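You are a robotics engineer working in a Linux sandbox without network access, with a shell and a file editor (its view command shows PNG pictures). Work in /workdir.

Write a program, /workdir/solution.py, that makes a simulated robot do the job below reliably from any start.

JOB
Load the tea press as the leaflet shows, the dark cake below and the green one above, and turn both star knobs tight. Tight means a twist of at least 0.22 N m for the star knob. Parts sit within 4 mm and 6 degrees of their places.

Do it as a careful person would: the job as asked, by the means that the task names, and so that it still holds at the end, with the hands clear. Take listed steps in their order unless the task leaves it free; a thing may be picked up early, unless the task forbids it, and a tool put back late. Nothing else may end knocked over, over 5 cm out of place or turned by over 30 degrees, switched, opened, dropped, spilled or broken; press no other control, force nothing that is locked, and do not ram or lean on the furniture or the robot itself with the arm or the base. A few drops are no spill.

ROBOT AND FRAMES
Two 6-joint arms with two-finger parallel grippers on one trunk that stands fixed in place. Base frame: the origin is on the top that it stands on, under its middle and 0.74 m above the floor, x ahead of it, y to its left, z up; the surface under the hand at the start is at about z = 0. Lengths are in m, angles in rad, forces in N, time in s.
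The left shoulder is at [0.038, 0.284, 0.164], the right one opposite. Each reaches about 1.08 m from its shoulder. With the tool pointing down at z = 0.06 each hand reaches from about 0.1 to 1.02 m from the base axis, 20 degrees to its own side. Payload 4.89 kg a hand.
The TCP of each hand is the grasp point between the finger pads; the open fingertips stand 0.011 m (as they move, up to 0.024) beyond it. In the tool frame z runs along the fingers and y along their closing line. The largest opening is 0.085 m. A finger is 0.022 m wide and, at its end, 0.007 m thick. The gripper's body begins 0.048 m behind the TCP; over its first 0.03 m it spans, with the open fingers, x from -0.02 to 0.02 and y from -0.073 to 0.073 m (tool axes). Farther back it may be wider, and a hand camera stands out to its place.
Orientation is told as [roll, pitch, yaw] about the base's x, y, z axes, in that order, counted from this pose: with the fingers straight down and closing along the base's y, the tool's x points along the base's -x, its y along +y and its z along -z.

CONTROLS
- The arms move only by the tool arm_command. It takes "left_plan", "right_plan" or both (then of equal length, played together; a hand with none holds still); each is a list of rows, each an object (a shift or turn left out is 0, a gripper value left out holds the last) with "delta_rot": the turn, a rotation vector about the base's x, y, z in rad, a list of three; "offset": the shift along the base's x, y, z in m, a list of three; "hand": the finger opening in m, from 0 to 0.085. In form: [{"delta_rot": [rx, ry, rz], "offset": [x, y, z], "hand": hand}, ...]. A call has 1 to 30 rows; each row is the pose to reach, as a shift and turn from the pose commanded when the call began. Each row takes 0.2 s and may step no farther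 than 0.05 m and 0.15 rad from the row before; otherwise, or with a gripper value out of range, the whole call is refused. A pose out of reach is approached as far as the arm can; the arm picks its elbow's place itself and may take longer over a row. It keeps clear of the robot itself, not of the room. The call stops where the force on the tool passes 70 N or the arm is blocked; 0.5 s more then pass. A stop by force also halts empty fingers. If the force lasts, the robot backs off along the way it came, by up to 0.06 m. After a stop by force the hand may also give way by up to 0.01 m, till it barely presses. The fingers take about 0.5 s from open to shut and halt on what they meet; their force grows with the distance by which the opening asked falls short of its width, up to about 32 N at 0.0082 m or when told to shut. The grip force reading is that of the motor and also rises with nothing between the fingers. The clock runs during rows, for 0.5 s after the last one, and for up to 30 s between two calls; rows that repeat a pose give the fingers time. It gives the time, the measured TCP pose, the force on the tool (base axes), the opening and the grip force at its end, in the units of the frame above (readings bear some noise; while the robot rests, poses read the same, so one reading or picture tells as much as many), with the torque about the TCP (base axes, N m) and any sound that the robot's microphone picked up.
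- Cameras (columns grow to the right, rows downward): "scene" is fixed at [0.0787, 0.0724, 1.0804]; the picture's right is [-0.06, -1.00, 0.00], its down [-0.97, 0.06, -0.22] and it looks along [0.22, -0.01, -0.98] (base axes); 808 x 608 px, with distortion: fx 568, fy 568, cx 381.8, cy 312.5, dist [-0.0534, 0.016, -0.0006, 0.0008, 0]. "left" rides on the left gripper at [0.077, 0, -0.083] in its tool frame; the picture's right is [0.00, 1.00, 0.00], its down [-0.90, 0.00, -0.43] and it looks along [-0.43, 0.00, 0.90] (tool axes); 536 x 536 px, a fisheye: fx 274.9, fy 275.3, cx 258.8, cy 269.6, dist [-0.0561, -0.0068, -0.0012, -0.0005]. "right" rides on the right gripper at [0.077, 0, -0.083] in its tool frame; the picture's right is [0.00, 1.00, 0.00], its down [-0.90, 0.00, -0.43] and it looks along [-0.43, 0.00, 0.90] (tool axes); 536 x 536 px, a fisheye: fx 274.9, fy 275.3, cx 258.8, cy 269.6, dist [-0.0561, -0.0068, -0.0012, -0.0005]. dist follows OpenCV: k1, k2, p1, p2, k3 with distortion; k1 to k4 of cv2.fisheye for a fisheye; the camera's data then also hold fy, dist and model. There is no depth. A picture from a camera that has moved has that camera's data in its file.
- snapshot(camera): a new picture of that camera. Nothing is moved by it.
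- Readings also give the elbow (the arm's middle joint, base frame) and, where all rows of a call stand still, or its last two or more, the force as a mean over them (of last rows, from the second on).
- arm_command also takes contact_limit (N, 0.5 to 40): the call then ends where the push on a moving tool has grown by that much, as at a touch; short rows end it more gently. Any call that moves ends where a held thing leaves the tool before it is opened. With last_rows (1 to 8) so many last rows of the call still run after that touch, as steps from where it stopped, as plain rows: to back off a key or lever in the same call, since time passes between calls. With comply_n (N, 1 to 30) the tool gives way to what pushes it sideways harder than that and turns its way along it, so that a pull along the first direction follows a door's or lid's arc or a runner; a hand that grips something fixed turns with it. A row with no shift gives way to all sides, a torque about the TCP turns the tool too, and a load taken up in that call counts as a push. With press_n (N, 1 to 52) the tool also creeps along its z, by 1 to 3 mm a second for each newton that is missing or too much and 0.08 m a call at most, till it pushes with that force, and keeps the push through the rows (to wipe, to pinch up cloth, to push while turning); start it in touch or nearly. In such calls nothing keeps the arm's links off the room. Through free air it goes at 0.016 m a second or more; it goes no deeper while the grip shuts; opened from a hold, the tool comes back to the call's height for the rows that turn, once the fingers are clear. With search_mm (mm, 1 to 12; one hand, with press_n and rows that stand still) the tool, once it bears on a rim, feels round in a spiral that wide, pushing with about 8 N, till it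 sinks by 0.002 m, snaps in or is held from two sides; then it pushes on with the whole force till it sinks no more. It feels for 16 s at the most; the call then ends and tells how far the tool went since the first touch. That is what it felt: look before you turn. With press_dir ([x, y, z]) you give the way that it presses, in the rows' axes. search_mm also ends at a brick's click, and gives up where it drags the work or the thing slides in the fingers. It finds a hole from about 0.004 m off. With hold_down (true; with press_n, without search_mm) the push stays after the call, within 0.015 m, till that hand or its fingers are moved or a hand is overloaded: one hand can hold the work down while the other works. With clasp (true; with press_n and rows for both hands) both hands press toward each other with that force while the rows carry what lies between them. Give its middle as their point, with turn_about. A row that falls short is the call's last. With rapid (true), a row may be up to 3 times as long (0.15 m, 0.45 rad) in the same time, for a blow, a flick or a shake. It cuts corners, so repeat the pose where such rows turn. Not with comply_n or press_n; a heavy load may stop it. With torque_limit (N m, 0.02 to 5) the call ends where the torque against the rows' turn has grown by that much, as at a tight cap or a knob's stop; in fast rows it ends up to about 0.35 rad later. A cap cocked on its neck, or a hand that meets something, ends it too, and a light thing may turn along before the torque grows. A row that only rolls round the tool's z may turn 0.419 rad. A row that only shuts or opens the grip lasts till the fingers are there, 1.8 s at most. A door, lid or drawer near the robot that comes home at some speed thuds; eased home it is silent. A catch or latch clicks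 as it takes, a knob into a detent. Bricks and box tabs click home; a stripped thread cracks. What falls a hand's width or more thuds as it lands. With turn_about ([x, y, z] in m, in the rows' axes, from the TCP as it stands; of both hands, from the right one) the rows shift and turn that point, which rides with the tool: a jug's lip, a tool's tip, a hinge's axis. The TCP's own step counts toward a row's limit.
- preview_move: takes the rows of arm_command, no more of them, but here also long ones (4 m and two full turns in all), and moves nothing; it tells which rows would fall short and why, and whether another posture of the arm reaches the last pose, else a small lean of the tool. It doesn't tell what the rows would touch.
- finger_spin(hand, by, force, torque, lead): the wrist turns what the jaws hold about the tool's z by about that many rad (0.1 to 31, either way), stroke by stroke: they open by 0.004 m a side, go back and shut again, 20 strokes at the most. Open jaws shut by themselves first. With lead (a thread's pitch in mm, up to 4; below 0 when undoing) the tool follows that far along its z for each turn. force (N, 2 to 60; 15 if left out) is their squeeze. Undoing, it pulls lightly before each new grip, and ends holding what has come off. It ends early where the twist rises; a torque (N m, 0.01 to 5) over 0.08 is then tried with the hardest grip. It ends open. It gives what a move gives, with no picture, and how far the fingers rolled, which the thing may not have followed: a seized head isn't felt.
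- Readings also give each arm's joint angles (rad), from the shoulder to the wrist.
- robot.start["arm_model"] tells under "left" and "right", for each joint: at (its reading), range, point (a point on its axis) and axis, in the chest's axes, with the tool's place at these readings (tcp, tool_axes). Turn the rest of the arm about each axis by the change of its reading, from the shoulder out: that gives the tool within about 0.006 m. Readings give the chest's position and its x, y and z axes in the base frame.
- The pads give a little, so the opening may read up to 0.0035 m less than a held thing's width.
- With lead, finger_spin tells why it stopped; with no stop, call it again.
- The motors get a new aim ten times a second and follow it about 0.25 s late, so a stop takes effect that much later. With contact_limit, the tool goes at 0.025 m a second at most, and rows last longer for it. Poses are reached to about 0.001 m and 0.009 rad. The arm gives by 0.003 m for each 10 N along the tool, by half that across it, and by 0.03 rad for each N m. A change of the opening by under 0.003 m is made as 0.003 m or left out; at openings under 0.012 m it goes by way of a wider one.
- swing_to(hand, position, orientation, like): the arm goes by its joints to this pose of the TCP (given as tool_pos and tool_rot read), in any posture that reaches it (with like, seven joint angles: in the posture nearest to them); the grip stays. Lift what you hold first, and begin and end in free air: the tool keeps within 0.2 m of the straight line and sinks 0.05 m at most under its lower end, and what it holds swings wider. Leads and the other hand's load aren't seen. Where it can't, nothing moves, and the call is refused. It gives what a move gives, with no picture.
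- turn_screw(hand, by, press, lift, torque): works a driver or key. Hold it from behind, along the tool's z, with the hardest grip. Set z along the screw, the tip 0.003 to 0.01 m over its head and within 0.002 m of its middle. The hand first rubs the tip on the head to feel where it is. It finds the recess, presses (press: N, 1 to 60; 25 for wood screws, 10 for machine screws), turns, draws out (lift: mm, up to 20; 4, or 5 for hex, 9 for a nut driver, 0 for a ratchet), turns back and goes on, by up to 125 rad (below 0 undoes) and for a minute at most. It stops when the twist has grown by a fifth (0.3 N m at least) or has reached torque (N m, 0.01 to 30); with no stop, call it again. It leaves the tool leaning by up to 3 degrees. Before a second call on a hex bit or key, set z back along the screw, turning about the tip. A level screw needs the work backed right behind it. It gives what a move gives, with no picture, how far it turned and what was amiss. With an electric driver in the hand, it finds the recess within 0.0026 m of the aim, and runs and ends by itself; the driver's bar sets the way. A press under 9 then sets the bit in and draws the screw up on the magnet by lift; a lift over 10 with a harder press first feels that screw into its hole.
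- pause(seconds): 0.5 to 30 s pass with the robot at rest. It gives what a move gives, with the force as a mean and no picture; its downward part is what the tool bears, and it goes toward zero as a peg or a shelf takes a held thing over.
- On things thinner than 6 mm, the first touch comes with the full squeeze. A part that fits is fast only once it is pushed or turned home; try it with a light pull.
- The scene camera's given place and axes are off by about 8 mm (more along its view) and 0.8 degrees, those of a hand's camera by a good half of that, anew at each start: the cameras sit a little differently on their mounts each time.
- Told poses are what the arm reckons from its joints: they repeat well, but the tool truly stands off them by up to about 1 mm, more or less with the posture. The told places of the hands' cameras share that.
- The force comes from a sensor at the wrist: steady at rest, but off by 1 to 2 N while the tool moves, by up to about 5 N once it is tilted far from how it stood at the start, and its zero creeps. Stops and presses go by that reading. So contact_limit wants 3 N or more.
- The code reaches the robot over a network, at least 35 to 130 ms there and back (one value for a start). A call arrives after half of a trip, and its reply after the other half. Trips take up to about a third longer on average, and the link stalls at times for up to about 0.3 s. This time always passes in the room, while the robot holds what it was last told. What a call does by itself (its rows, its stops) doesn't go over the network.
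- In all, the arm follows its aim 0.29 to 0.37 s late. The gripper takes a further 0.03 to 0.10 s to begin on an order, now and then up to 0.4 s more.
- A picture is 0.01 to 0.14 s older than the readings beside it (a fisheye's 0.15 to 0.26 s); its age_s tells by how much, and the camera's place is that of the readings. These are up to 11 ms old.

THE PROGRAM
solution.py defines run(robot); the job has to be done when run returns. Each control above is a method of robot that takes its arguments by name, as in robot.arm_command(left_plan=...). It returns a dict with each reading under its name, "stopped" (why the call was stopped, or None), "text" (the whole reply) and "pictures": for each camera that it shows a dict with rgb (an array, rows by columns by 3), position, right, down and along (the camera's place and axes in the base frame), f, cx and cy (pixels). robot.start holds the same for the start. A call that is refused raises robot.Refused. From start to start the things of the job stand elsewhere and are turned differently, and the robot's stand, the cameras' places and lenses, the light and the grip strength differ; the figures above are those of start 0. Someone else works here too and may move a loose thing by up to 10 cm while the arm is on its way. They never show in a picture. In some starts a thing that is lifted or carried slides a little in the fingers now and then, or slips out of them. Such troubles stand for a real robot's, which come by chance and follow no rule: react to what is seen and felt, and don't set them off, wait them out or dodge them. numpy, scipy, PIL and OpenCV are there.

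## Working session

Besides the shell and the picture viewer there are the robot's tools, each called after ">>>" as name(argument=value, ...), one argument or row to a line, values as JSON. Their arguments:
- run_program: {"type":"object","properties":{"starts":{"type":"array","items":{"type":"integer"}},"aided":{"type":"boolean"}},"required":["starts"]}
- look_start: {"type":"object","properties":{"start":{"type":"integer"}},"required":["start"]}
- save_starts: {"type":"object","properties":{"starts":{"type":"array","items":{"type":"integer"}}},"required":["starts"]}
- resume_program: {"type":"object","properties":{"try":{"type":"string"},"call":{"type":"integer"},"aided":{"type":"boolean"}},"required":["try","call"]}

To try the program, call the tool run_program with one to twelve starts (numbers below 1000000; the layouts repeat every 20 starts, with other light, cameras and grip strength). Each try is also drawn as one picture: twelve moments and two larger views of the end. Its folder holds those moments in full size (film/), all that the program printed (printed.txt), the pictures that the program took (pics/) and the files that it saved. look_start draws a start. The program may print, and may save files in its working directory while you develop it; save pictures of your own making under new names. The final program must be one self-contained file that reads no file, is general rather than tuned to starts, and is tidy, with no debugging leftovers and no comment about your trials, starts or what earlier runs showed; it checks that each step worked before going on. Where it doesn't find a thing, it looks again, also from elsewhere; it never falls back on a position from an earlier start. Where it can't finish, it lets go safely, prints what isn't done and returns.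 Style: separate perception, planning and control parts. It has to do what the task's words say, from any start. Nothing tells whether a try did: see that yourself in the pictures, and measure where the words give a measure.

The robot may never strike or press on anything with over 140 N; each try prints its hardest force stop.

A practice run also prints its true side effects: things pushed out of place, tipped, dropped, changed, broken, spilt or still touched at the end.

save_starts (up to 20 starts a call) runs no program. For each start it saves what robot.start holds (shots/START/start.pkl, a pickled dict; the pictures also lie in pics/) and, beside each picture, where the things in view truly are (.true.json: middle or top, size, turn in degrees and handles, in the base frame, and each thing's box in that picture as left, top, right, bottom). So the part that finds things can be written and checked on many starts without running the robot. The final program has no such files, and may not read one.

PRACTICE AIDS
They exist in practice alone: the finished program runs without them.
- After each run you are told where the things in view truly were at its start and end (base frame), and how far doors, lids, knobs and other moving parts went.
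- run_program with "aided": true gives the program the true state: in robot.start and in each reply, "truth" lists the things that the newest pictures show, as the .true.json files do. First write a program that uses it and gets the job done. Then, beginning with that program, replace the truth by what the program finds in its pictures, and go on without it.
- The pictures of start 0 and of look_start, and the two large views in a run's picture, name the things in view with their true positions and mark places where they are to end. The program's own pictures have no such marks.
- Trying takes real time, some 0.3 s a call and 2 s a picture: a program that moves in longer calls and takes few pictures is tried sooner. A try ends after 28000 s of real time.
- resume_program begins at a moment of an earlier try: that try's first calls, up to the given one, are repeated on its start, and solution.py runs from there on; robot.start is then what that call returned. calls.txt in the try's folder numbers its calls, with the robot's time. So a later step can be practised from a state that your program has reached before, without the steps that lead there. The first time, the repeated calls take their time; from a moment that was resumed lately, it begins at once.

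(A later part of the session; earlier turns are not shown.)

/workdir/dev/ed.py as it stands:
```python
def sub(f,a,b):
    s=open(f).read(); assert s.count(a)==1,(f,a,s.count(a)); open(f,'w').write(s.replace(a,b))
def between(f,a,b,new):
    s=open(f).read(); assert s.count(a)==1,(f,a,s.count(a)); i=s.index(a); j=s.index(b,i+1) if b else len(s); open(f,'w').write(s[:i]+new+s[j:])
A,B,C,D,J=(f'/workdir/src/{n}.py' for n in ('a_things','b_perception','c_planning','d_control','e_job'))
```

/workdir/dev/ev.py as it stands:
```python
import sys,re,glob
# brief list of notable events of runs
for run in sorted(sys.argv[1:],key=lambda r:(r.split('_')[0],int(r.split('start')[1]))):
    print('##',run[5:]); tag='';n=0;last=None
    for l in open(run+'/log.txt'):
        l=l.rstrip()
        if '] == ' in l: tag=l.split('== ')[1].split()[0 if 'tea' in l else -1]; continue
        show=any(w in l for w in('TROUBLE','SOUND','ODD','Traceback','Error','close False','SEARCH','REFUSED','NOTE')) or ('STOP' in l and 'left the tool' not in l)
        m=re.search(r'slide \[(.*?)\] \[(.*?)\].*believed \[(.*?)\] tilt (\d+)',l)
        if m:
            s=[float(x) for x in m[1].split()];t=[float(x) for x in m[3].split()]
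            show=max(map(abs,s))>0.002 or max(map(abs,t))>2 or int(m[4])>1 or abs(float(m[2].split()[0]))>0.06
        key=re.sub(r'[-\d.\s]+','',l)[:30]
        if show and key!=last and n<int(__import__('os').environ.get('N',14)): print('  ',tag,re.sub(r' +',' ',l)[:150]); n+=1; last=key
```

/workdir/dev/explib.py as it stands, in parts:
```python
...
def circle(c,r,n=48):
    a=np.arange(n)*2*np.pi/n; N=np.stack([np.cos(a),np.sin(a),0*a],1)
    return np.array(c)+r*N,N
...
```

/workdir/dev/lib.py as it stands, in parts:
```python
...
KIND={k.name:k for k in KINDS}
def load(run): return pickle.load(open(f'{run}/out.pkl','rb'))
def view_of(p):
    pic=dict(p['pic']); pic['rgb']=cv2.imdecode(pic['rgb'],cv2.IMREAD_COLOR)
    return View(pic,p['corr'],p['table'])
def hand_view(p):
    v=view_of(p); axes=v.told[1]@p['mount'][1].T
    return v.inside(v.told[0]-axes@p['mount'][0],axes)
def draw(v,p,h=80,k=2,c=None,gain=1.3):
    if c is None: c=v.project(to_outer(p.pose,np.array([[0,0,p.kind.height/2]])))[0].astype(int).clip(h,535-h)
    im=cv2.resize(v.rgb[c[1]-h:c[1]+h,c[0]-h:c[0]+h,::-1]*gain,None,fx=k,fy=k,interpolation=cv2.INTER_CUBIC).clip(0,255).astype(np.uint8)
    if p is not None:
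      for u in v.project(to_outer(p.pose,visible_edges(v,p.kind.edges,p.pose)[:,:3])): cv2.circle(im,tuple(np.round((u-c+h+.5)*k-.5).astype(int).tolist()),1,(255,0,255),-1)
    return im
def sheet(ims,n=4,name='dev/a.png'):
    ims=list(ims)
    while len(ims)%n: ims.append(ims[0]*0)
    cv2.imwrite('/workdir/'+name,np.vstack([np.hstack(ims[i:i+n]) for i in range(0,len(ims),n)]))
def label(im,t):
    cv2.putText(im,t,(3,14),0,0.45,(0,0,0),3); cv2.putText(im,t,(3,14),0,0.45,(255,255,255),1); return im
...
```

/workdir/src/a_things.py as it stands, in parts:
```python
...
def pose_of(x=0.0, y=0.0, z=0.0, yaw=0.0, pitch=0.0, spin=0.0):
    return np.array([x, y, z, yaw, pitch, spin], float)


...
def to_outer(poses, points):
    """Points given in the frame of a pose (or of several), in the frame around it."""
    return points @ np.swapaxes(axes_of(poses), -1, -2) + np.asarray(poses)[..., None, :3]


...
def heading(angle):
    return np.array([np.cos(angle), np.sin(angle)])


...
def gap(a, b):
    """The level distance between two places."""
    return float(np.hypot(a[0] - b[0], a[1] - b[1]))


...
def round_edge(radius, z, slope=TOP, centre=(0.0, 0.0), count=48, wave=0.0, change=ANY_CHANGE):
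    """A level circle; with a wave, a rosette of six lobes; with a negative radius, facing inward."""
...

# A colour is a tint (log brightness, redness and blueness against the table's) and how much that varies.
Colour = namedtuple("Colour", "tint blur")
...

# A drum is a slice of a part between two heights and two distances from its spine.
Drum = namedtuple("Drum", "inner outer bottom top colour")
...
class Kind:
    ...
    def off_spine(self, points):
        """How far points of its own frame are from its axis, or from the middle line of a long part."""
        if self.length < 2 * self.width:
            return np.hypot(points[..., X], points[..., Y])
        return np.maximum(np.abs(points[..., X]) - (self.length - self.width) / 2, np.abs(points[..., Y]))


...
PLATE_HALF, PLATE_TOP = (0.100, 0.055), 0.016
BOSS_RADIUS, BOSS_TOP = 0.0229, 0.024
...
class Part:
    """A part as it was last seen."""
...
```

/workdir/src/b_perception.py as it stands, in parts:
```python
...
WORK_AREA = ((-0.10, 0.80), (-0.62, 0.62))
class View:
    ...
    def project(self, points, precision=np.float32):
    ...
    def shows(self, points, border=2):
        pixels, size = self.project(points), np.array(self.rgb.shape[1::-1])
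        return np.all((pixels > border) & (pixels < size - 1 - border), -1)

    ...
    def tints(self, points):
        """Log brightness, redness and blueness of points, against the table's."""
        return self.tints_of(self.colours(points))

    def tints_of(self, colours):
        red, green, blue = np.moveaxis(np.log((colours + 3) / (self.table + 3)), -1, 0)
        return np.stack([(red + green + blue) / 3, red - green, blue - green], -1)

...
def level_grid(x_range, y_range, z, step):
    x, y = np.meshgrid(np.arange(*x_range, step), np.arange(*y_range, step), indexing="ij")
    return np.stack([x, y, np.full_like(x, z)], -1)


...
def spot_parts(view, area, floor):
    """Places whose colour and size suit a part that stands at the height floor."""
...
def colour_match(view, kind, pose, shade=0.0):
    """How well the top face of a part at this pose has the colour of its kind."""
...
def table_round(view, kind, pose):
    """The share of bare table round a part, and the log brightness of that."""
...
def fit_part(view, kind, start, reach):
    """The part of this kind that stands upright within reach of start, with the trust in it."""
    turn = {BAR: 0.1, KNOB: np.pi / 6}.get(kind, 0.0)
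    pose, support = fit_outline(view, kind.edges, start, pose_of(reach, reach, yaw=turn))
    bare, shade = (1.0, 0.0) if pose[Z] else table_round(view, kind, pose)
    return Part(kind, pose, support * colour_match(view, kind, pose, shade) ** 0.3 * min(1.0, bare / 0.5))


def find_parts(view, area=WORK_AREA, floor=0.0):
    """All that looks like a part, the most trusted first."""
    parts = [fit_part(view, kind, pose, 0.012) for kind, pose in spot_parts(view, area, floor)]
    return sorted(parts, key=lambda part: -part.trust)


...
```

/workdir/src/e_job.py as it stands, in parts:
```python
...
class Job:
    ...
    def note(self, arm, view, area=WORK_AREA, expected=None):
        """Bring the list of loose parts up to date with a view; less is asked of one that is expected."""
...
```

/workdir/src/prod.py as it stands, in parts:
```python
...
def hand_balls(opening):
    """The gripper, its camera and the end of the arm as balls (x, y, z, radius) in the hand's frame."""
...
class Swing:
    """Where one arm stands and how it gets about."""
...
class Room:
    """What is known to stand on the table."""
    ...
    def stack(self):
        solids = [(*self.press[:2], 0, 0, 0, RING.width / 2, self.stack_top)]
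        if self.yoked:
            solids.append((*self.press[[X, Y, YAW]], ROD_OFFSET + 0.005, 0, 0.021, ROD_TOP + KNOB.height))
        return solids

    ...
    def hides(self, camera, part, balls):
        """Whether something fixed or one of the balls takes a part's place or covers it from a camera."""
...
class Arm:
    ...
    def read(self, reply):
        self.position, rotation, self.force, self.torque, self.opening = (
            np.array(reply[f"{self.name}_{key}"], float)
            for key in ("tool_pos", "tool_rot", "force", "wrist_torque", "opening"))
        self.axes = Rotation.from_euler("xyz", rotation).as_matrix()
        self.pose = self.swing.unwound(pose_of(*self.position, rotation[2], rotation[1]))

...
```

View /workdir/start0/pics/000_scene.png

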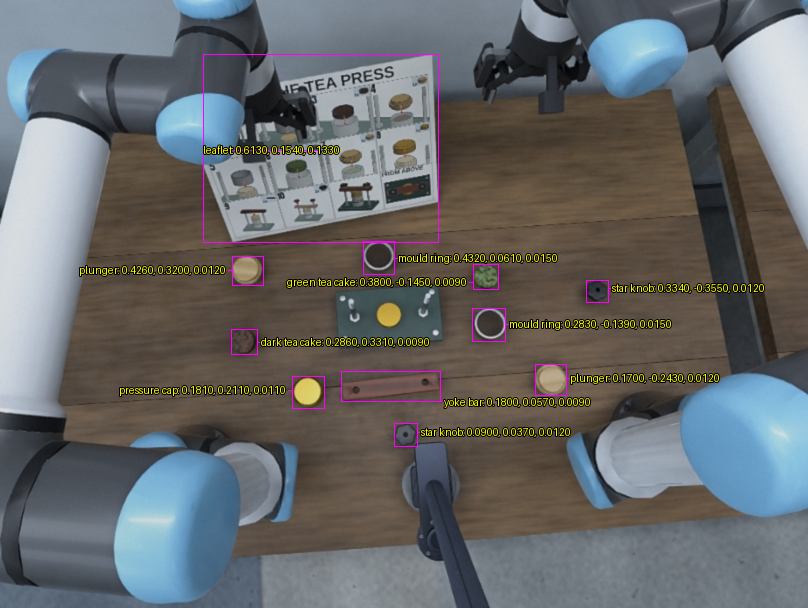

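```bash
cd /workdir; python3 dev/ev.py runs/020_* runs/021_* | cut -c1-170 | head -150
```

```text
## 020_start0
   dark [74 112] SEARCH dark tea cake [0.2893 0.336 0. 0. 0. 0. ]
   dark [116 153] TROUBLE the dark tea cake could not be taken [0.2876 0.3311 0.077 1.042 0. 0. ]
   dark [117 154] SEARCH dark tea cake [0.288 0.3305 0. 0. 0. 0. ]
   dark [165 200] TROUBLE the dark tea cake could not be taken [ 0.2841 0.3322 0.0774 1.042 -0.002 0. ]
   dark [166 202] SEARCH dark tea cake [0.2842 0.3315 0. 0. 0. 0. ]
   bar [330 451] SEARCH yoke bar None
   knob [383 523] REFUSED arm_command the rows must be a list of 1 to 30 entries
   knob [383 523] TROUBLE the rows must be a list of 1 to 30 entries [ 0.3143 -0.0154 0.183 3.5222 -0.009 0. ] | true-believed [ 0.6 -0. -1.8] tilt 0
## 020_start1
   dark [84 128] close False [0.032 0.1803 0. 0. ] 0.7 0.0631
   dark [94 140] TROUBLE the dark tea cake slipped from the jaws [0.0317 0.1861 0.0759 1.299 0.29 0. ] | true-believed [ 10.2 0.6 -38.3] tilt 0
   dark [95 141] SEARCH dark tea cake [0.0317 0.1861 0.0759 1.299 0.29 0. ]
   dark [106 156] close False [0.0286 0.1778 0. 0. ] 0.72 0.0628
   dark [114 166] TROUBLE the dark tea cake slipped from the jaws [0.0288 0.1824 0.0765 1.295 0.292 0. ] | true-believed [ 11.8 -0.1 -35.4] tilt 0
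   dark [115 167] SEARCH dark tea cake [0.0288 0.1824 0.0765 1.295 0.292 0. ]
   dark [128 184] close False [0.0241 0.177 0. 0. ] 0.53 0.0628
   dark [158 220] TROUBLE the dark tea cake slipped from the jaws [0.0221 0.1817 0.0788 1.288 0.295 0. ] | true-believed [ 11.1 0.1 -38.9] tilt 0
   dark [159 221] SEARCH dark tea cake [0.0221 0.1817 0.0788 1.288 0.295 0. ]
   dark [172 239] close False [0.0181 0.1774 0. 0. ] 0.7 0.0628
   dark [203 275] TROUBLE the dark tea cake slipped from the jaws [0.014 0.1826 0.0775 1.284 0.297 0. ] | true-believed [ 10.6 0.8 -39.7] tilt 0
   dark [204 276] SEARCH dark tea cake [0.014 0.1826 0.0775 1.284 0.297 0. ]
   bar [343 498] TROUBLE the yoke bar is out of reach [0.3143 0.1004 0.215 1.307 0.002 0. ]
## 020_start3
   green [142 228] slide [ 0. 0. -0.0001] [ 0.0051 -0.0016] 0.871 | true-believed [-2.2 -0.1 -0.3] tilt 0
## 020_start5
   bar [228 345] TROUBLE the yoke bar did not go in [ 0.316 0.0995 0.1986 -1.574 -0.007 0. ] | true-believed [-1.7 -0. 0.1] tilt 0
## 020_start6
   ring [118 171] SOUND heard: thud
   ring [118 171] TROUBLE the mould ring slipped from the jaws [ 0.3737 0.1614 0.2176 0.356 -0.009 0. ] | true-believed [ 14.4 52. -188.9] tilt 0
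   ring [119 172] SEARCH mould ring [ 0.3737 0.1614 0.2176 0.356 -0.009 0. ]
   cap [191 265] SOUND heard: thud
   cap [191 265] TROUBLE the pressure cap slipped from the jaws [0.3258 0.1704 0.2129 1.047 0. 0. ] | true-believed [ 37. 53.9 -186.1] tilt 0
   cap [192 266] SEARCH pressure cap [0.3258 0.1704 0.2129 1.047 0. 0. ]
   knob [276 405] slide [-0.0019 0. -0.0011] [0.0561 0.0003] 0.8909 | true-believed [-0.2 0.4 -2.3] tilt 1
   knob [281 411] REFUSED arm_command the rows must be a list of 1 to 30 entries
   knob [281 411] TROUBLE the rows must be a list of 1 to 30 entries [ 0.3659 0.114 0.1854 2.335 -0.057 0. ] | true-believed [ 0.2 -0. -1. ] tilt 0
   knob [282 412] TROUBLE the star knob slipped from the jaws [ 0.3684 0.1317 0.2443 2.309 -0.056 0. ] | true-believed [-14.5 13.3 -59.3] tilt 0
   knob [283 414] SEARCH star knob [ 0.3684 0.1317 0.2443 2.309 -0.056 0. ]
   knob [430 663] TROUBLE the star knob could not be taken [ 0.3745 -0.5973 0.0781 -1.04 0.002 0. ]
   knob [431 664] SEARCH star knob [ 0.3748 -0.597 0. 0.2668 0. 0. ]
   knob [582 910] TROUBLE the star knob could not be taken [ 0.3822 -0.5979 0.0785 -0.768 0.007 0. ]
## 020_start7
   cap [179 303] SEARCH pressure cap None
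   bar [217 375] slide [-0.0003 -0.0005 0.0025] [ 0.0365 -0.0017] 0.9091 | true-believed [-0.8 -0.1 0.3] tilt 0
## 020_start8
   knob [216 316] SEARCH star knob [ 0.1817 -0.2746 0. 0.2358 0. 0. ]
   knob [236 342] SOUND heard: thud
   knob [236 342] TROUBLE the star knob slipped from the jaws [ 0.3277 -0.1578 0.2444 1.185 -0.006 0. ] | true-believed [ -40.3 10.3 -208.7] tilt 10
   knob [237 344] SEARCH star knob [ 0.3277 -0.1578 0.2444 1.185 -0.006 0. ]
   knob [275 414] slide [-0.0034 0.0004 -0.0022] [0.0339 0.0134] 0.7273 | true-believed [-0.5 -0.1 -5.2] tilt 0
   knob [280 420] REFUSED arm_command the rows must be a list of 1 to 30 entries
   knob [280 420] TROUBLE the rows must be a list of 1 to 30 entries [ 0.3648 0.0147 0.1886 3.5042 -0.028 0. ] | true-believed [ 2. -0.2 -3.3] tilt 0
## 020_start9
   ring [66 111] slide [-0.0022 -0.0005 -0.0022] [0.0314 0. ] 0.9167 | true-believed [-0.5 -0.1 -3.5] tilt 1
   knob [238 386] SEARCH star knob [ 0.2084 -0.5811 0. -5.9126 0. 0. ]
## 020_start10
   ring [130 219] TROUBLE the mould ring slipped from the jaws [ 0.1137 -0.1206 0.0744 0.965 0.002 0. ] | true-believed [ 14. -3.2 -45. ] tilt 0
   ring [131 220] SEARCH mould ring [ 0.1137 -0.1206 0.0744 0.965 0.002 0. ]
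   cap [204 317] slide [ 0.0004 0.0001 -0.0002] [-0.0075 0. ] 0.9159 | true-believed [-2.1 -0.2 0.1] tilt 0
   bar [228 348] TROUBLE the yoke bar did not go in [ 0.3657 0.0511 0.1997 1.573 -0.001 0. ] | true-believed [-1.5 0.8 -0.4] tilt 1
   knob [281 424] TROUBLE the star knob slipped from the jaws [ 0.3973 -0.3637 0.0791 -0.47 0.003 0. ] | true-believed [ 26.6 2.3 -32.6] tilt 108
   knob [282 426] SEARCH star knob [ 0.3973 -0.3637 0.0791 -0.47 0.003 0. ]
   knob [285 428] ODD star knob [0.422, -0.374, 0.024] 108
   knob [297 447] SEARCH star knob [ 0.5558 -0.5946 0. -0.6335 0. 0. ]
   knob [300 450] ODD star knob [0.422, -0.374, 0.024] 108
   knob [328 500] SEARCH star knob [ 0.3632 -0.6008 0. 0.5147 0. 0. ]
   knob [331 503] ODD star knob [0.422, -0.374, 0.024] 108
   knob [349 538] SEARCH star knob [ 0.3875 -0.5956 0. -1.1759 0. 0. ]
   knob [352 540] ODD star knob [0.422, -0.374, 0.024] 108
   knob [379 589] SEARCH star knob [ 0.364 -0.602 0. 0.4705 0. 0. ]
## 020_start11
   ring [114 170] SEARCH mould ring [ 0.4808 -0.4204 0. 0. 0. 0. ]
   plunger [161 255] SEARCH plunger None
   knob [237 358] REFUSED arm_command the rows must be a list of 1 to 30 entries
   knob [237 358] TROUBLE the rows must be a list of 1 to 30 entries [ 0.3649 -0.1156 0.1838 1.96 -0.009 0. ] | true-believed [-1.7 -0. 1. ] tilt 0
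   knob [253 380] slide [-0.0025 0.0003 0.0023] [0.042 0.0192] 0.8909 | true-believed [-0.2 -0.1 0.6] tilt 0
   knob [257 385] REFUSED arm_command the rows must be a list of 1 to 30 entries
   knob [257 385] TROUBLE the rows must be a list of 1 to 30 entries [ 0.3632 -0.1128 0.1836 1.967 -0.047 0. ] | true-believed [ 1.6 0.3 -2.3] tilt 3
## 020_start12
   plunger [103 169] TROUBLE the plunger slipped from the jaws [ 0.3165 -0.0006 0.0944 -0.78 0.002 0. ] | true-believed [-1.3 2. -7.6] tilt 3
   plunger [153 234] SOUND heard: thud
   plunger [153 234] TROUBLE the plunger slipped from the jaws [ 0.3365 -0.0906 0.2285 -1.045 -0.009 0. ] | true-believed [ -90.6 27.7 -157.4] tilt 0
   plunger [154 235] SEARCH plunger [ 0.3365 -0.0906 0.2285 -1.045 -0.009 0. ]
   cap [189 279] slide [ 0.0004 0.0001 -0.0033] [-0.0048 0. ] 0.9065 | true-believed [-2.3 -0.1 -2.6] tilt 0
   bar [213 309] TROUBLE the yoke bar did not go in [ 0.3164 -0.0011 0.2006 -1.576 0.005 0. ] | true-believed [-2.1 -0.4 0.6] tilt 3
   bar [228 329] TROUBLE the yoke bar slipped from the jaws [ 0.2004 -0.0605 0.1428 -1.558 -0.007 0. ] | true-believed [ -4. -29.1 -114.8] tilt 0
   bar [229 330] SEARCH yoke bar [ 0.2004 -0.0605 0.1428 -1.558 -0.007 0. ]
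   bar [244 348] slide [ 0.0003 -0.0002 0.0002] [0.005 0.0076] 0.9773 | true-believed [-2.4 -0.2 -0.1] tilt 0
   bar [249 354] TROUBLE the yoke bar did not go in [ 0.3173 -0.0001 0.199 -1.571 -0.002 0. ] | true-believed [-2.2 -0.3 0.5] tilt 1
   bar [265 376] slide [ 0.0004 -0.0001 -0.0001] [ 0.0026 -0.0001] 0.9545 | true-believed [-2.1 -0.2 -0.1] tilt 0
   bar [270 382] TROUBLE the yoke bar did not go in [ 0.3163 -0.0002 0.1997 -1.573 0.005 0. ] | true-believed [-1.9 -0.4 0.4] tilt 0
   bar [286 405] slide [ 0.0001 -0.0001 0.0002] [0.0074 0.0041] 0.9659 | true-believed [-2.2 -0.2 0.1] tilt 0
   knob [336 492] REFUSED arm_command the rows must be a list of 1 to 30 entries
## 020_start13
   ring [118 182] TROUBLE the mould ring slipped from the jaws [ 0.2868 -0.1165 0.075 1.049 0. 0. ] | true-believed [ 0.2 0.2 -45.5] tilt 0
   ring [119 184] SEARCH mould ring [ 0.2868 -0.1165 0.075 1.049 0. 0. ]
   plunger [178 288] slide [-0.0008 0.0001 -0.0031] [0.007 0. ] 0.8061 | true-believed [-0.4 -0.5 -4. ] tilt 0
   knob [296 502] REFUSED arm_command the rows must be a list of 1 to 30 entries
   knob [296 502] TROUBLE the rows must be a list of 1 to 30 entries [ 0.265 0.115 0.1861 2.199 -0.046 0. ] | true-believed [-0.8 -0.2 -1.2] tilt 0
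   knob [297 504] TROUBLE the star knob slipped from the jaws [ 0.2791 0.1366 0.2448 2.182 -0.045 0. ] | true-believed [-13. 24.1 -59.4] tilt 0
   knob [298 506] SEARCH star knob [ 0.2791 0.1366 0.2448 2.182 -0.045 0. ]
   knob [484 839] TROUBLE the star knob could not be taken [ 0.3654 -0.606 0.0789 -1.04 -0.009 0. ]
   knob [485 840] SEARCH star knob [ 0.3643 -0.6039 0. -0.7794 0. 0. ]
   knob [700 1217] TROUBLE the star knob could not be taken [ 0.3586 -0.6009 0.0786 -1.044 -0.007 0. ]
   knob [701 1218] SEARCH star knob [ 0.3573 -0.5988 0. 0.2635 0. 0. ]
   knob [925 1611] TROUBLE no star knob was found [ 0.5801 0.0998 0.3299 -0.002 0. 0. ]
   knob [926 1611] REFUSED arm_command 0.0851 is not a number from 0 to 0.085
   knob [926 1611] TROUBLE 0.0851 is not a number from 0 to 0.085 [ 0.5801 0.0998 0.3299 -0.002 0. 0. ]
## 021_start0
   dark [101 150] close False [0.2869 0.3354 0. 0. ] 0.43 0.0624
   dark [110 160] SOUND heard: thud
   dark [110 160] TROUBLE the dark tea cake slipped from the jaws [ 0.311 0.2036 0.1868 0.942 -0.008 0. ] | true-believed [ 54.2 14.1 -158.4] tilt 0
   dark [114 166] NOTE drop dark tea cake from [0.153 0.003 0.187] to [ 0.207 -0.017 0.009] 0
   dark [114 166] SEARCH dark tea cake [ 0.311 0.2036 0.1868 0.942 -0.008 0. ]
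   bar [251 383] SOUND heard: thud
   bar [251 383] TROUBLE the yoke bar slipped from the jaws [0.2522 0.0602 0.2143 1.597 0.009 0. ] | true-believed [ -3.1 20.8 -187. ] tilt 0
   bar [255 390] NOTE drop yoke bar from [0.009 0.063 0.215] to [0.003 0.083 0.009] 0
   bar [257 391] SEARCH yoke bar [0.2522 0.0602 0.2143 1.597 0.009 0. ]
   bar [260 393] TROUBLE the yoke bar is out of reach [0.2513 0.1101 0.1995 1.597 0.009 0. ]
   bar [261 395] SEARCH yoke bar None
   bar [264 397] TROUBLE the yoke bar is out of reach [ 0.2004 -0. 0.2392 1.571 0.005 0. ]
   bar [265 400] SEARCH yoke bar None
   bar [268 401] TROUBLE the yoke bar is out of reach [ 0.2004 -0. 0.2392 1.571 0.005 0. ]
## 021_start5
   dark [101 174] TROUBLE the dark tea cake slipped from the jaws [0.3911 0.2468 0.1588 0.571 0.002 0. ] | true-believed [ 47.8 16.2 -120.3] tilt 36
   dark [105 179] NOTE drop dark tea cake from [ 0.148 -0.075 0.159] to [ 0.19 -0.109 0.018] 32
   dark [118 200] Traceback (most recent call last):
## 021_start10
   cap [205 326] TROUBLE the pressure cap slipped from the jaws [0.3649 0.05 0.1496 0.785 0. 0. ] | true-believed [ -1.1 0.6 -25.8] tilt 0
   cap [209 332] NOTE drop pressure cap from [-0. 0. 0.15] to [-0.001 0.002 0.111] 0
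   knob [240 373] TROUBLE the star knob slipped from the jaws [ 0.1966 -0.0362 0.0797 0.936 -0.001 0. ] | true-believed [-12.6 21.9 -50.8] tilt 0
   knob [244 380] NOTE drop star knob from [-0.086 0.169 0.08 ] to [-0.084 0.194 0.012] 0
   knob [244 380] SEARCH star knob [ 0.1966 -0.0362 0.0797 0.936 -0.001 0. ]
   knob [277 433] SOUND heard: thud
   knob [277 433] TROUBLE the star knob slipped from the jaws [ 0.4409 -0.0535 0.1719 2.307 0.003 0. ] | true-believed [79.1 30.4 5.5] tilt 0
   knob [281 439] NOTE drop star knob from [-0.104 -0.075 0.172] to [-0.076 -0.15 0.016] 49
   knob [294 462] Traceback (most recent call last):
## 021_start12
   dark [97 151] close False [0.4069 0.3472 0. 0. ] 0.58 0.0633
   dark [100 157] SEARCH dark tea cake [ 0.255 -0.3307 0. 0. 0. 0. ]
   dark [113 177] SOUND heard: thud
   dark [113 177] TROUBLE the dark tea cake slipped from the jaws [ 0.3209 0.0437 0.2298 0.82 -0.004 0. ] | true-believed [ 18.5 75.4 -191.2] tilt 31
   dark [116 180] SEARCH dark tea cake [ 0.3209 0.0437 0.2298 0.82 -0.004 0. ]
   dark [119 181] ODD dark tea cake [0.28, 0.111, 0.019] 34
   dark [134 216] close False [0.2829 0.1102 0. 0. ] 0.7 0.0624
   dark [137 218] ODD dark tea cake [0.282, 0.112, 0.018] 33
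   plunger [232 344] SOUND heard: thud
   plunger [232 344] TROUBLE the plunger slipped from the jaws [ 0.3244 -0.0293 0.2303 -1.052 0. 0. ] | true-believed [ -29.1 7.2 -161.1] tilt 0
   plunger [236 349] NOTE drop plunger from [-0.029 -0.009 0.23 ] to [-0.046 -0.155 0.012] 180
```

```bash
cd /workdir; cat > dev/t14.py <<'E'
exec(open('/workdir/dev/lib.py').read())
ims=[]
def texture(view,s=2.5):
    g=np.log(view.rgb.mean(-1)+3); g=cv2.GaussianBlur(g,(0,0),0.8)
    gx,gy=cv2.Sobel(g,-1,1,0,scale=1/8),cv2.Sobel(g,-1,0,1,scale=1/8)
    a,b,c=(cv2.GaussianBlur(m,(0,0),s) for m in (gx*gx,gx*gy,gy*gy))
    return np.sqrt(((a+c)/2-np.sqrt(((a-c)/2)**2+b*b)).clip(1e-10))
for run in ['021_start5','021_start12','020_start1','020_start0','020_start7','020_start9']:
    P=load('runs/'+run)['pics']
    Q=[p for p in P if p['tag'].startswith('odd dark')] or [p for p in P if p['truth'] and any(t['name']=='dark tea cake' and t['centre'][2]<0.02 and gap(t['centre'],p['pose'])<0.13 for t in p['truth']) and p['pose'][2]>0.17]
    if not Q: print(run,'none'); continue
    p=Q[-1]; v=view_of(p); t=[t for t in p['truth'] if t['name']=='dark tea cake'][0]
    c=v.project(np.array([t['centre']]))[0].astype(int).clip(60,475)
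    crop=lambda im: cv2.resize(im[c[1]-60:c[1]+60,c[0]-60:c[0]+60],None,fx=1.5,fy=1.5)
    T=v.tints_of(cv2.GaussianBlur(v.rgb,(0,0),1.5)); tx=texture(v)
    g=lambda m,lo,hi: cv2.applyColorMap(((crop(m.astype(np.float32))-lo)/(hi-lo)*255).clip(0,255).astype(np.uint8),cv2.COLORMAP_JET)
    ims+=[label((crop(v.rgb[...,::-1])*1.5).clip(0,255).astype(np.uint8),run+' %.2f'%p['pose'][2]),g(T[...,0],-0.8,0.4),g(T[...,1],-.15,.15),g(T[...,2],-.15,.2),g(T[...,1]+T[...,2],-.15,.2),g(np.log(tx/np.median(tx)),-0.5,2)]
sheet(ims,6)
E
python3 dev/t14.py
```

```text
020_start9 none
```

View /workdir/dev/a.png

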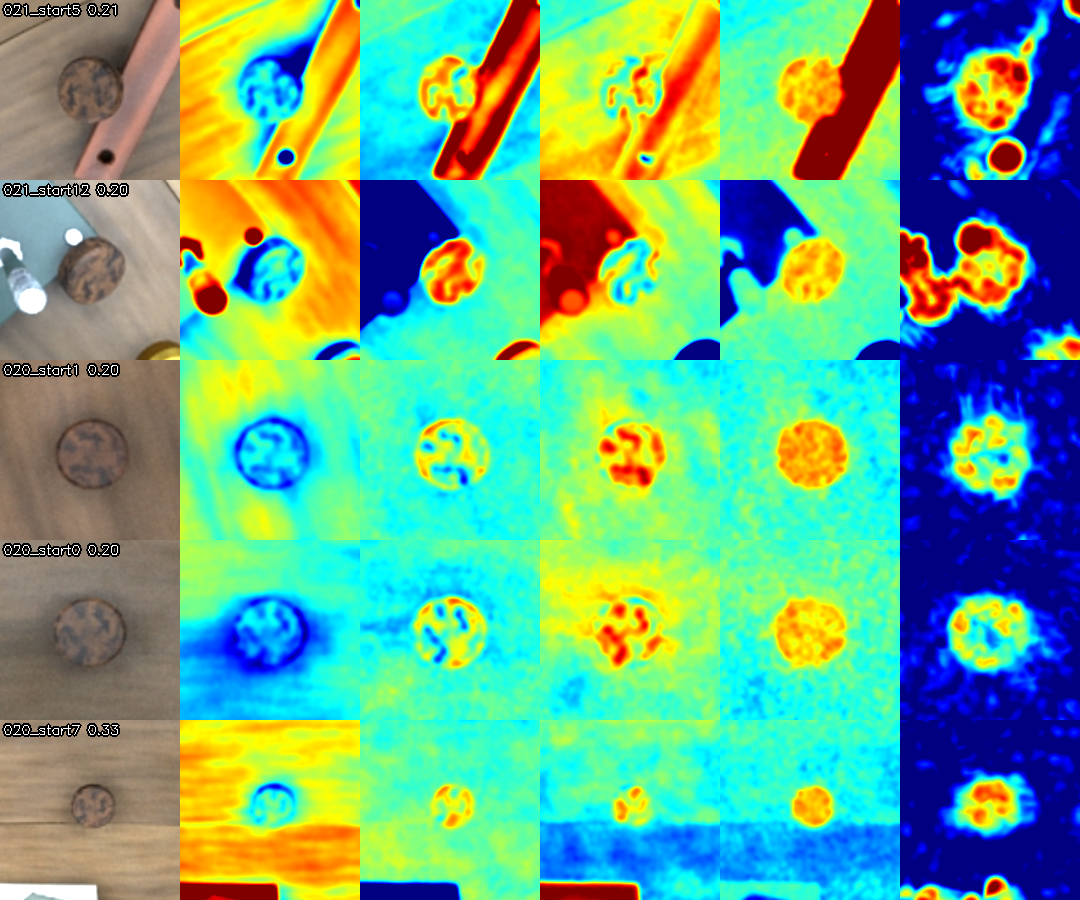

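```bash
cd /workdir; cat > dev/t15.py <<'E'
exec(open('/workdir/dev/lib.py').read())
np.set_printoptions(precision=3,suppress=True,linewidth=200)
import collections
S=collections.defaultdict(list)
def nb(t): return np.stack([t[...,0],t[...,1]-t[...,2],t[...,1]+t[...,2]],-1)
for run in sorted(glob.glob('runs/02[01]_*')):
    P=load(run)['pics']
    for p in [p for p in P if p['truth'] and p['table'] is not None and p['held'] is None and 'close_on' not in p['who']][::2]:
        v=view_of(p); v.rgb=cv2.GaussianBlur(v.rgb,(0,0),1.0)
        for t in p['truth']:
            if t['name'] not in KIND or t['tilt']>1 or t['centre'][2]>0.016: continue
            k=KIND[t['name']]; pose=pose_of(*t['centre'][:2],0,np.radians(t['yaw'])); s=pose[:3]-v.position
            if np.hypot(*s[:2])>-0.8*s[2]: continue
            pts=level_grid((-k.length/2,k.length/2),(-k.width/2,k.width/2),k.height,0.002); off=k.off_spine(pts); pts=pts[(off>k.face[0]+0.0012)&(off<k.face[1]-0.0012)]
            W=to_outer(pose,pts)
            if not v.shows(W).all() or v.project(W)[:,1].max()>330: continue
            T=nb(v.tints(W[None])[0]); S[k.name].append(np.r_[np.median(T,0),1.48*np.median(np.abs(T-np.median(T,0)),0)])
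            R=round_edge(k.width/2+0.02,0.0)[:,:3]; R[:,0]+=np.sign(R[:,0])*(k.length-k.width)/2
            T=nb(v.tints(to_outer(pose,R)[None])[0]); S['table'].append(np.r_[np.median(T,0),1.48*np.median(np.abs(T-np.median(T,0)),0)])
        if p['tag'] in('mould ring',) and p['n']<80:
            for name,W in (('teal',level_grid((-.05,.05),(.03,.05),PLATE_TOP,.003).reshape(-1,3)),('boss',level_grid((-.012,.012),(-.012,.012),BOSS_TOP,.003).reshape(-1,3))):
                W=to_outer(p['press'],W)
                if v.shows(W).all() and v.project(W)[:,1].max()<330: T=nb(v.tints(W[None])[0]); S[name].append(np.r_[np.median(T,0),1.48*np.median(np.abs(T-np.median(T,0)),0)])
for k,a in S.items():
    a=np.array(a); print(k.ljust(15),len(a),'med',np.median(a[:,:3],0),'p3',np.percentile(a[:,:3],3,0),'p97',np.percentile(a[:,:3],97,0),'within',np.median(a[:,3:],0))
E
python3 dev/t15.py
```

```text
boss            13 med [-0.065  0.784 -0.72 ] p3 [-2.328 -0.217 -0.762] p97 [ 0.826  0.829 -0.093] within [0.04  0.016 0.015]
dark tea cake   49 med [-0.63  -0.045  0.087] p3 [-0.916 -0.118  0.069] p97 [-0.197  0.01   0.108] within [0.104 0.101 0.02 ]
table           355 med [-0.128 -0.02  -0.002] p3 [-0.533 -0.099 -0.027] p97 [0.124 0.045 0.024] within [0.101 0.036 0.016]
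plunger         61 med [ 0.424  0.031 -0.132] p3 [ 0.035 -0.013 -0.156] p97 [ 0.611  0.086 -0.097] within [0.071 0.063 0.025]
pressure cap    38 med [ 0.284  0.744 -0.734] p3 [-0.423  0.455 -0.822] p97 [ 0.604  0.838 -0.629] within [0.071 0.024 0.018]
mould ring      32 med [ 0.413 -0.452  0.022] p3 [ 0.172 -0.504  0.008] p97 [ 0.592 -0.291  0.036] within [0.151 0.036 0.008]
green tea cake  28 med [-0.087 -0.132 -0.533] p3 [-0.245 -0.166 -0.579] p97 [ 0.171 -0.107 -0.475] within [0.158 0.041 0.033]
yoke bar        57 med [0.055 0.104 0.249] p3 [-0.241  0.044  0.229] p97 [0.21  0.246 0.262] within [0.081 0.071 0.015]
star knob       90 med [-0.455 -0.473  0.047] p3 [-1.019 -0.565  0.033] p97 [-0.063 -0.413  0.059] within [0.143 0.021 0.012]
teal            8 med [-0.267 -0.56  -0.207] p3 [-2.827 -0.593 -0.265] p97 [ 0.244 -0.376 -0.009] within [0.042 0.016 0.022]
```

```bash
cd /workdir; cat > dev/bench.py <<'E'
exec(open('/workdir/dev/lib.py').read())
import collections,multiprocessing as mp
cv2.setNumThreads(1)
def one(run):
    out=[]
    P=load(run)['pics']
    tabs={p['side']:(p['table'],p['corr'],p['press']) for p in P if p['table'] is not None}
    Q=[p for p in P if p['truth'] and p['held'] is None and p['side'] in tabs and ('sweep' in p['who'] or 'search' in p['who'] or p['who'][0]=='take')]
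    Q=[p for p in Q if p['n']<300][int(sys.argv[1])::3]
    for p in Q:
        p['table'],p['corr'],press=tabs[p['side']]
        v=view_of(p); hv=hand_view(p); room=Room([Swing((0.06,0.42)),Swing((0.06,-0.42))]); room.press=press
        room.stack_top=max([BOSS_TOP]+[t['centre'][2]+0.012 for t in p['truth'] if gap(t['centre'],press)<0.01]); room.yoked=room.stack_top>0.135
        balls=hand_balls(p['opening'])[:11]; balls[:,:3]=(balls[:,:3]-hv.position)@hv.axes@v.axes.T+v.position
        F=[f for f in find_parts(v) if f.trust>0.3 and not room.hides(v.position,f,balls)]
        room.note(F,lambda x:False)
        used=set()
        for t in p['truth']:
            if t['name'] not in KIND: continue
            k=KIND[t['name']]; part=Part(k,pose_of(*t['centre'][:2],0,np.radians(t['yaw']))); s=part.pose[:3]-v.position
            m=[f for f in room.parts if f.kind is k and gap(f.pose,part.pose)<0.012]; used|={id(f) for f in m}
            if t['tilt']>1 or t['centre'][2]>0.016: continue
            good=np.hypot(*s[:2])<-0.9*s[2] and v.shows(to_outer(part.pose,k.edges[:,:3])).all() and not room.hides(v.position,part,balls+(0,0,0,0.01))
            if good: out.append(('true',k.name,m[0].trust if m else 0,gap(m[0].pose,part.pose) if m else np.nan,run,p['n']))
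        out+=[('false',f.kind.name,f.trust,f.pose[:2].round(2),run,p['n']) for f in room.parts if id(f) not in used]
    return out
t0=time.time()
R=sum(mp.Pool(2).map(one,sorted(glob.glob(sys.argv[2] if len(sys.argv)>2 else 'runs/02[01]_*'))),[])
pickle.dump(R,open('dev/bench.pkl','wb'))
for k in KIND:
    T=[r for r in R if r[:2]==('true',k)]; F=[r for r in R if r[:2]==('false',k)]; tr=np.array([r[2] for r in T])
    print(k.ljust(15),len(T),'miss',(tr<0.5).sum(),'trust p10/50 %.2f %.2f'%tuple(np.percentile(tr,[10,50])),'err p90 %.1f'%(1e3*np.nanpercentile([r[3] for r in T],90)),'false>.3',len(F),'>.5',sum(r[2]>0.5 for r in F))
print([(r[1][:6],round(r[2],2),r[3].tolist(),r[4][5:],r[5]) for r in R if r[0]=='false' and r[2]>0.5][:12],round(time.time()-t0))
E
timeout 570 python3 dev/bench.py 0
```

```text
mould ring      77 miss 1 trust p10/50 0.70 0.86 err p90 4.3 false>.3 169 >.5 43
dark tea cake   43 miss 4 trust p10/50 0.51 0.81 err p90 2.0 false>.3 73 >.5 16
green tea cake  36 miss 0 trust p10/50 0.77 0.89 err p90 3.9 false>.3 2 >.5 2
plunger         67 miss 1 trust p10/50 0.87 0.96 err p90 2.8 false>.3 1 >.5 0
pressure cap    40 miss 1 trust p10/50 0.78 0.95 err p90 2.3 false>.3 3 >.5 1
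yoke bar        34 miss 0 trust p10/50 0.82 0.92 err p90 1.9 false>.3 40 >.5 12
star knob       81 miss 6 trust p10/50 0.76 0.90 err p90 2.5 false>.3 27 >.5 9
[('star k', 0.69, [0.1, 0.05], '020_start0', 5), ('yoke b', 0.51, [0.18, 0.15], '020_start0', 5), ('yoke b', 0.57, [0.19, 0.15], '020_start0', 32), ('pressu', 0.54, [0.21, 0.19], '020_start0', 32), ('mould ', np.float64(0.61), [0.53, 0.08], '020_start0', 89), ('mould ', np.float64(0.58), [0.53, 0.08], '020_start0', 107), ('mould ', np.float64(0.64), [0.53, 0.09], '020_start0', 126), ('mould ', np.float64(0.58), [0.53, 0.08], '020_start0', 144), ('mould ', np.float64(0.58), [0.53, 0.08], '020_start0', 162), ('mould ', np.float64(0.64), [0.53, 0.09], '020_start0', 181), ('star k', 0.62, [0.1, 0.05], '020_start0', 190), ('dark t', 0.51, [0.24, -0.22], '020_start1', 6)] 102
```

```bash
cd /workdir; python3 - <<'E'
exec(open('dev/ed.py').read())
f='dev/bench.py'
sub(f,"        room.stack_top=max","        room.leaflet=leaf\n        room.stack_top=max")
sub(f,"    Q=[p for p in Q if p['n']<300]","    t=next(t for p in P for t in p['truth'] or [] if t['name']=='leaflet'); a=np.radians(t['yaw']+90); leaf=pose_of(*(np.array(t['centre'][:2])-0.094*heading(a)),0,a)\n    Q=[p for p in Q if p['n']<300]")
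sub(f,"round(r[2],2)","round(float(r[2]),2)")
E
timeout 570 python3 dev/bench.py 0; cp -r src dev/src_v1
python3 - <<'E'
exec(open('/workdir/dev/ed.py').read())
between(A,"# A colour is a tint","# A drum is",'''# A colour is a tint and how much that varies.  A tint is told against the table's: log brightness,
# warmth (red against blue) and rosiness (both against green), which the light hardly changes.
Colour = namedtuple("Colour", "tint blur")
TABLE = Colour((0.0, 0.0, 0.0), (0.5, 0.12, 0.04))
TEAL = Colour((-0.1, -0.56, -0.20), (0.6, 0.18, 0.10))
BRASS = Colour((0.4, 0.75, -0.74), (0.6, 0.32, 0.24))
STEEL = Colour((0.5, -0.40, 0.025), (0.35, 0.14, 0.05))
BROWN = Colour((-0.35, -0.05, 0.09), (0.3, 0.13, 0.035))
GREEN = Colour((0.05, -0.13, -0.52), (0.4, 0.15, 0.13))
BEECH = Colour((0.6, 0.04, -0.13), (0.28, 0.13, 0.06))
RED = Colour((0.1, 0.15, 0.25), (0.4, 0.17, 0.07))
BLACK = Colour((-0.4, -0.46, 0.045), (0.4, 0.14, 0.045))

''')
sub(B,'''        """Log brightness, redness and blueness of points, against the table's."""\n''','')
sub(B,"red - green, blue - green], -1)","red - blue, red + blue - 2 * green], -1)")
E
timeout 300 python3 dev/bench.py 0
```

```text
mould ring      77 miss 1 trust p10/50 0.70 0.86 err p90 4.3 false>.3 13 >.5 2
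dark tea cake   43 miss 4 trust p10/50 0.51 0.81 err p90 2.0 false>.3 73 >.5 16
green tea cake  36 miss 0 trust p10/50 0.77 0.89 err p90 3.9 false>.3 2 >.5 2
plunger         67 miss 1 trust p10/50 0.87 0.96 err p90 2.8 false>.3 1 >.5 0
pressure cap    40 miss 1 trust p10/50 0.78 0.95 err p90 2.3 false>.3 3 >.5 1
yoke bar        34 miss 0 trust p10/50 0.82 0.92 err p90 1.9 false>.3 40 >.5 12
star knob       81 miss 6 trust p10/50 0.76 0.90 err p90 2.5 false>.3 27 >.5 9
[('star k', 0.69, [0.1, 0.05], '020_start0', 5), ('yoke b', 0.51, [0.18, 0.15], '020_start0', 5), ('yoke b', 0.57, [0.19, 0.15], '020_start0', 32), ('pressu', 0.54, [0.21, 0.19], '020_start0', 32), ('star k', 0.62, [0.1, 0.05], '020_start0', 190), ('dark t', 0.51, [0.24, -0.22], '020_start1', 6), ('yoke b', 0.54, [0.17, 0.11], '020_start1', 33), ('dark t', 0.51, [0.19, 0.08], '020_start1', 33), ('yoke b', 0.56, [0.17, 0.13], '020_start1', 141), ('yoke b', 0.58, [0.17, 0.12], '020_start1', 165), ('yoke b', 0.61, [0.17, 0.11], '020_start1', 196), ('dark t', 0.59, [0.43, -0.2], '020_start10', 5)] 101
mould ring      77 miss 1 trust p10/50 0.84 0.92 err p90 4.5 false>.3 15 >.5 3
dark tea cake   43 miss 5 trust p10/50 0.49 0.81 err p90 2.0 false>.3 6 >.5 3
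green tea cake  36 miss 0 trust p10/50 0.77 0.87 err p90 4.3 false>.3 2 >.5 2
plunger         67 miss 1 trust p10/50 0.84 0.95 err p90 2.8 false>.3 0 >.5 0
pressure cap    40 miss 1 trust p10/50 0.77 0.94 err p90 2.1 false>.3 2 >.5 0
yoke bar        34 miss 0 trust p10/50 0.87 0.92 err p90 1.9 false>.3 17 >.5 8
star knob       81 miss 6 trust p10/50 0.78 0.91 err p90 2.5 false>.3 13 >.5 9
[('star k', 0.68, [0.1, 0.05], '020_start0', 5), ('star k', 0.6, [0.1, 0.05], '020_start0', 190), ('yoke b', 0.58, [0.17, 0.12], '020_start1', 33), ('star k', 0.75, [0.16, -0.04], '020_start10', 32), ('star k', 0.71, [0.12, 0.05], '020_start13', 5), ('star k', 0.7, [0.12, 0.02], '020_start13', 32), ('star k', 0.66, [0.18, 0.05], '020_start5', 5), ('yoke b', 0.53, [0.38, 0.29], '020_start5', 56), ('mould ', 0.81, [0.09, 0.1], '020_start7', 57), ('yoke b', 0.57, [0.24, -0.03], '020_start7', 57), ('green ', 0.87, [0.33, -0.28], '020_start8', 5), ('dark t', 0.69, [0.35, 0.11], '020_start8', 33)] 101
```

```bash
cd /workdir; cat > dev/bench_show.py <<'E'
exec(open('/workdir/dev/lib.py').read())
R=pickle.load(open('dev/bench.pkl','rb')); ims=[]; cache={}
L=[r for r in R if r[0]=='false' and r[2]>0.5]+[r for r in R if r[0]=='true' and r[2]<0.5]
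for r in sorted(L,key=lambda r:r[4])[:40]:
    if r[4] not in cache: cache={r[4]:load(r[4])['pics']}
    p=next(p for p in cache[r[4]] if p['n']==r[5]); v=view_of(p)
    if r[0]=='false': c=np.r_[r[3],0.01]
    else: c=np.array(min([t['centre'] for t in p['truth'] if t['name']==r[1]],key=lambda c:gap(c,v.position)))
    u=v.project(c[None])[0]; cc=u.astype(int).clip(66,469)
    im=draw(v,None,h=66,k=1,c=cc); cv2.circle(im,tuple((u-cc+66).astype(int).tolist()),3,(255,0,255),1)
    ims.append(label(im,f"{'F' if r[0]=='false' else 'M'} {r[1][:6]} {r[2]:.2f}"))
sheet(ims,8)
E
python3 dev/bench_show.py
```

```text
(no output)
```

View /workdir/dev/a.png

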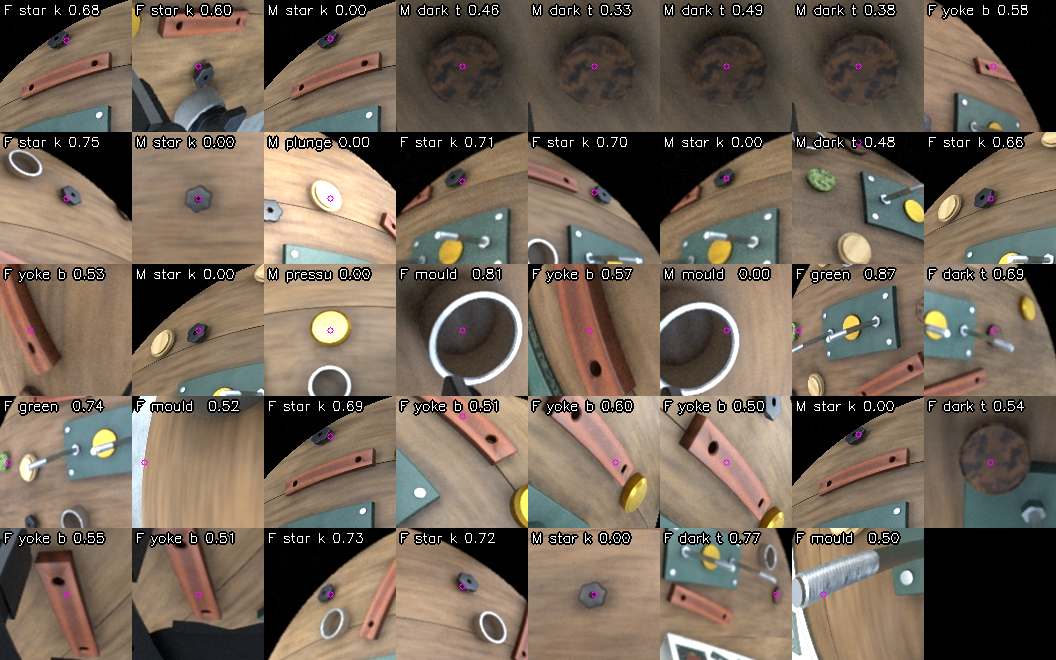

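```bash
cd /workdir; cat > dev/t16.py <<'E'
exec(open('/workdir/dev/lib.py').read())
np.set_printoptions(precision=2)
R=pickle.load(open('dev/bench.pkl','rb'))
for r in [r for r in R if r[0]=='true' and r[2]<0.5]:
    P=load(r[4])['pics']; p=next(p for p in P if p['n']==r[5])
    q=[q for q in P if q['side']==p['side'] and q['table'] is not None][-1]; p['table'],p['corr']=q['table'],q['corr']; v=view_of(p); k=KIND[r[1]]
    for t in p['truth']:
      if t['name']==r[1] and t['centre'][2]<0.016:
        pose=pose_of(*t['centre'][:2]); sp=[gap(s,pose) for kk,s in spot_parts(v,WORK_AREA,0.0) if kk is k]
        f=fit_part(v,k,pose,0.012); b,sh=table_round(v,k,f.pose)
        if f.trust<0.5 or min(sp+[1])>0.012: print(r[4][5:],r[5],r[1],'spot %.3f'%min(sp+[1]),'trust %.2f err %.3f'%(f.trust,gap(f.pose,pose)),'col %.2f bare %.2f'%(colour_match(v,k,f.pose,sh),b),v.tints(to_outer(f.pose,np.array([[[0.01,0,k.height]]])))[0,0],round(float(sh),2),v.table)
E
python3 dev/t16.py
```

```text
020_start0 5 star knob spot 0.462 trust 0.00 err 0.000 col 0.00 bare 0.29 [-3.44 -0.29  0.02] 0.05 [105.3   91.31  77.78]
020_start0 80 dark tea cake spot 0.003 trust 0.45 err 0.001 col 0.70 bare 0.92 [-0.75  0.12  0.07] -0.65 [123.26 109.23  93.52]
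020_start0 135 dark tea cake spot 0.003 trust 0.35 err 0.002 col 0.76 bare 1.00 [-0.65  0.08  0.06] -0.53 [123.26 109.23  93.52]
020_start0 153 dark tea cake spot 0.003 trust 0.49 err 0.002 col 0.80 bare 0.96 [-0.8   0.08  0.05] -0.62 [123.26 109.23  93.52]
020_start0 172 dark tea cake spot 0.003 trust 0.39 err 0.001 col 0.83 bare 0.96 [-0.61  0.09  0.04] -0.51 [123.26 109.23  93.52]
020_start11 33 plunger spot 0.286 trust 0.48 err 0.002 col 0.09 bare 1.00 [ 0.62 -0.32 -0.03] 0.22 [159.64 133.56 109.73]
020_start13 5 star knob spot 0.265 trust 0.54 err 0.019 col 0.26 bare 0.58 [-0.71 -0.41  0.09] 0.03 [97.17 82.81 66.66]
020_start3 32 dark tea cake spot 0.013 trust 0.48 err 0.000 col 0.79 bare 0.65 [-0.06 -0.1   0.09] 0.03 [85.   73.24 60.19]
020_start6 5 pressure cap spot 0.225 trust 0.36 err 0.003 col 0.03 bare 0.92 [ 0.67  0.03 -0.34] 0.05 [134.05 114.22  91.9 ]
020_start7 57 mould ring spot 0.028 trust 0.10 err 0.014 col 0.08 bare 0.71 [-1.19  0.01  0.02] -0.07 [115.9   97.77  80.9 ]
020_start7 57 mould ring spot 0.631 trust 0.00 err 0.000 col 0.00 bare 0.00 [-3.51 -0.35  0.02] 0.0 [115.9   97.77  80.9 ]
021_start0 5 star knob spot 0.461 trust 0.00 err 0.000 col 0.00 bare 0.25 [-3.44 -0.29  0.02] 0.06 [105.41  91.49  77.95]
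```

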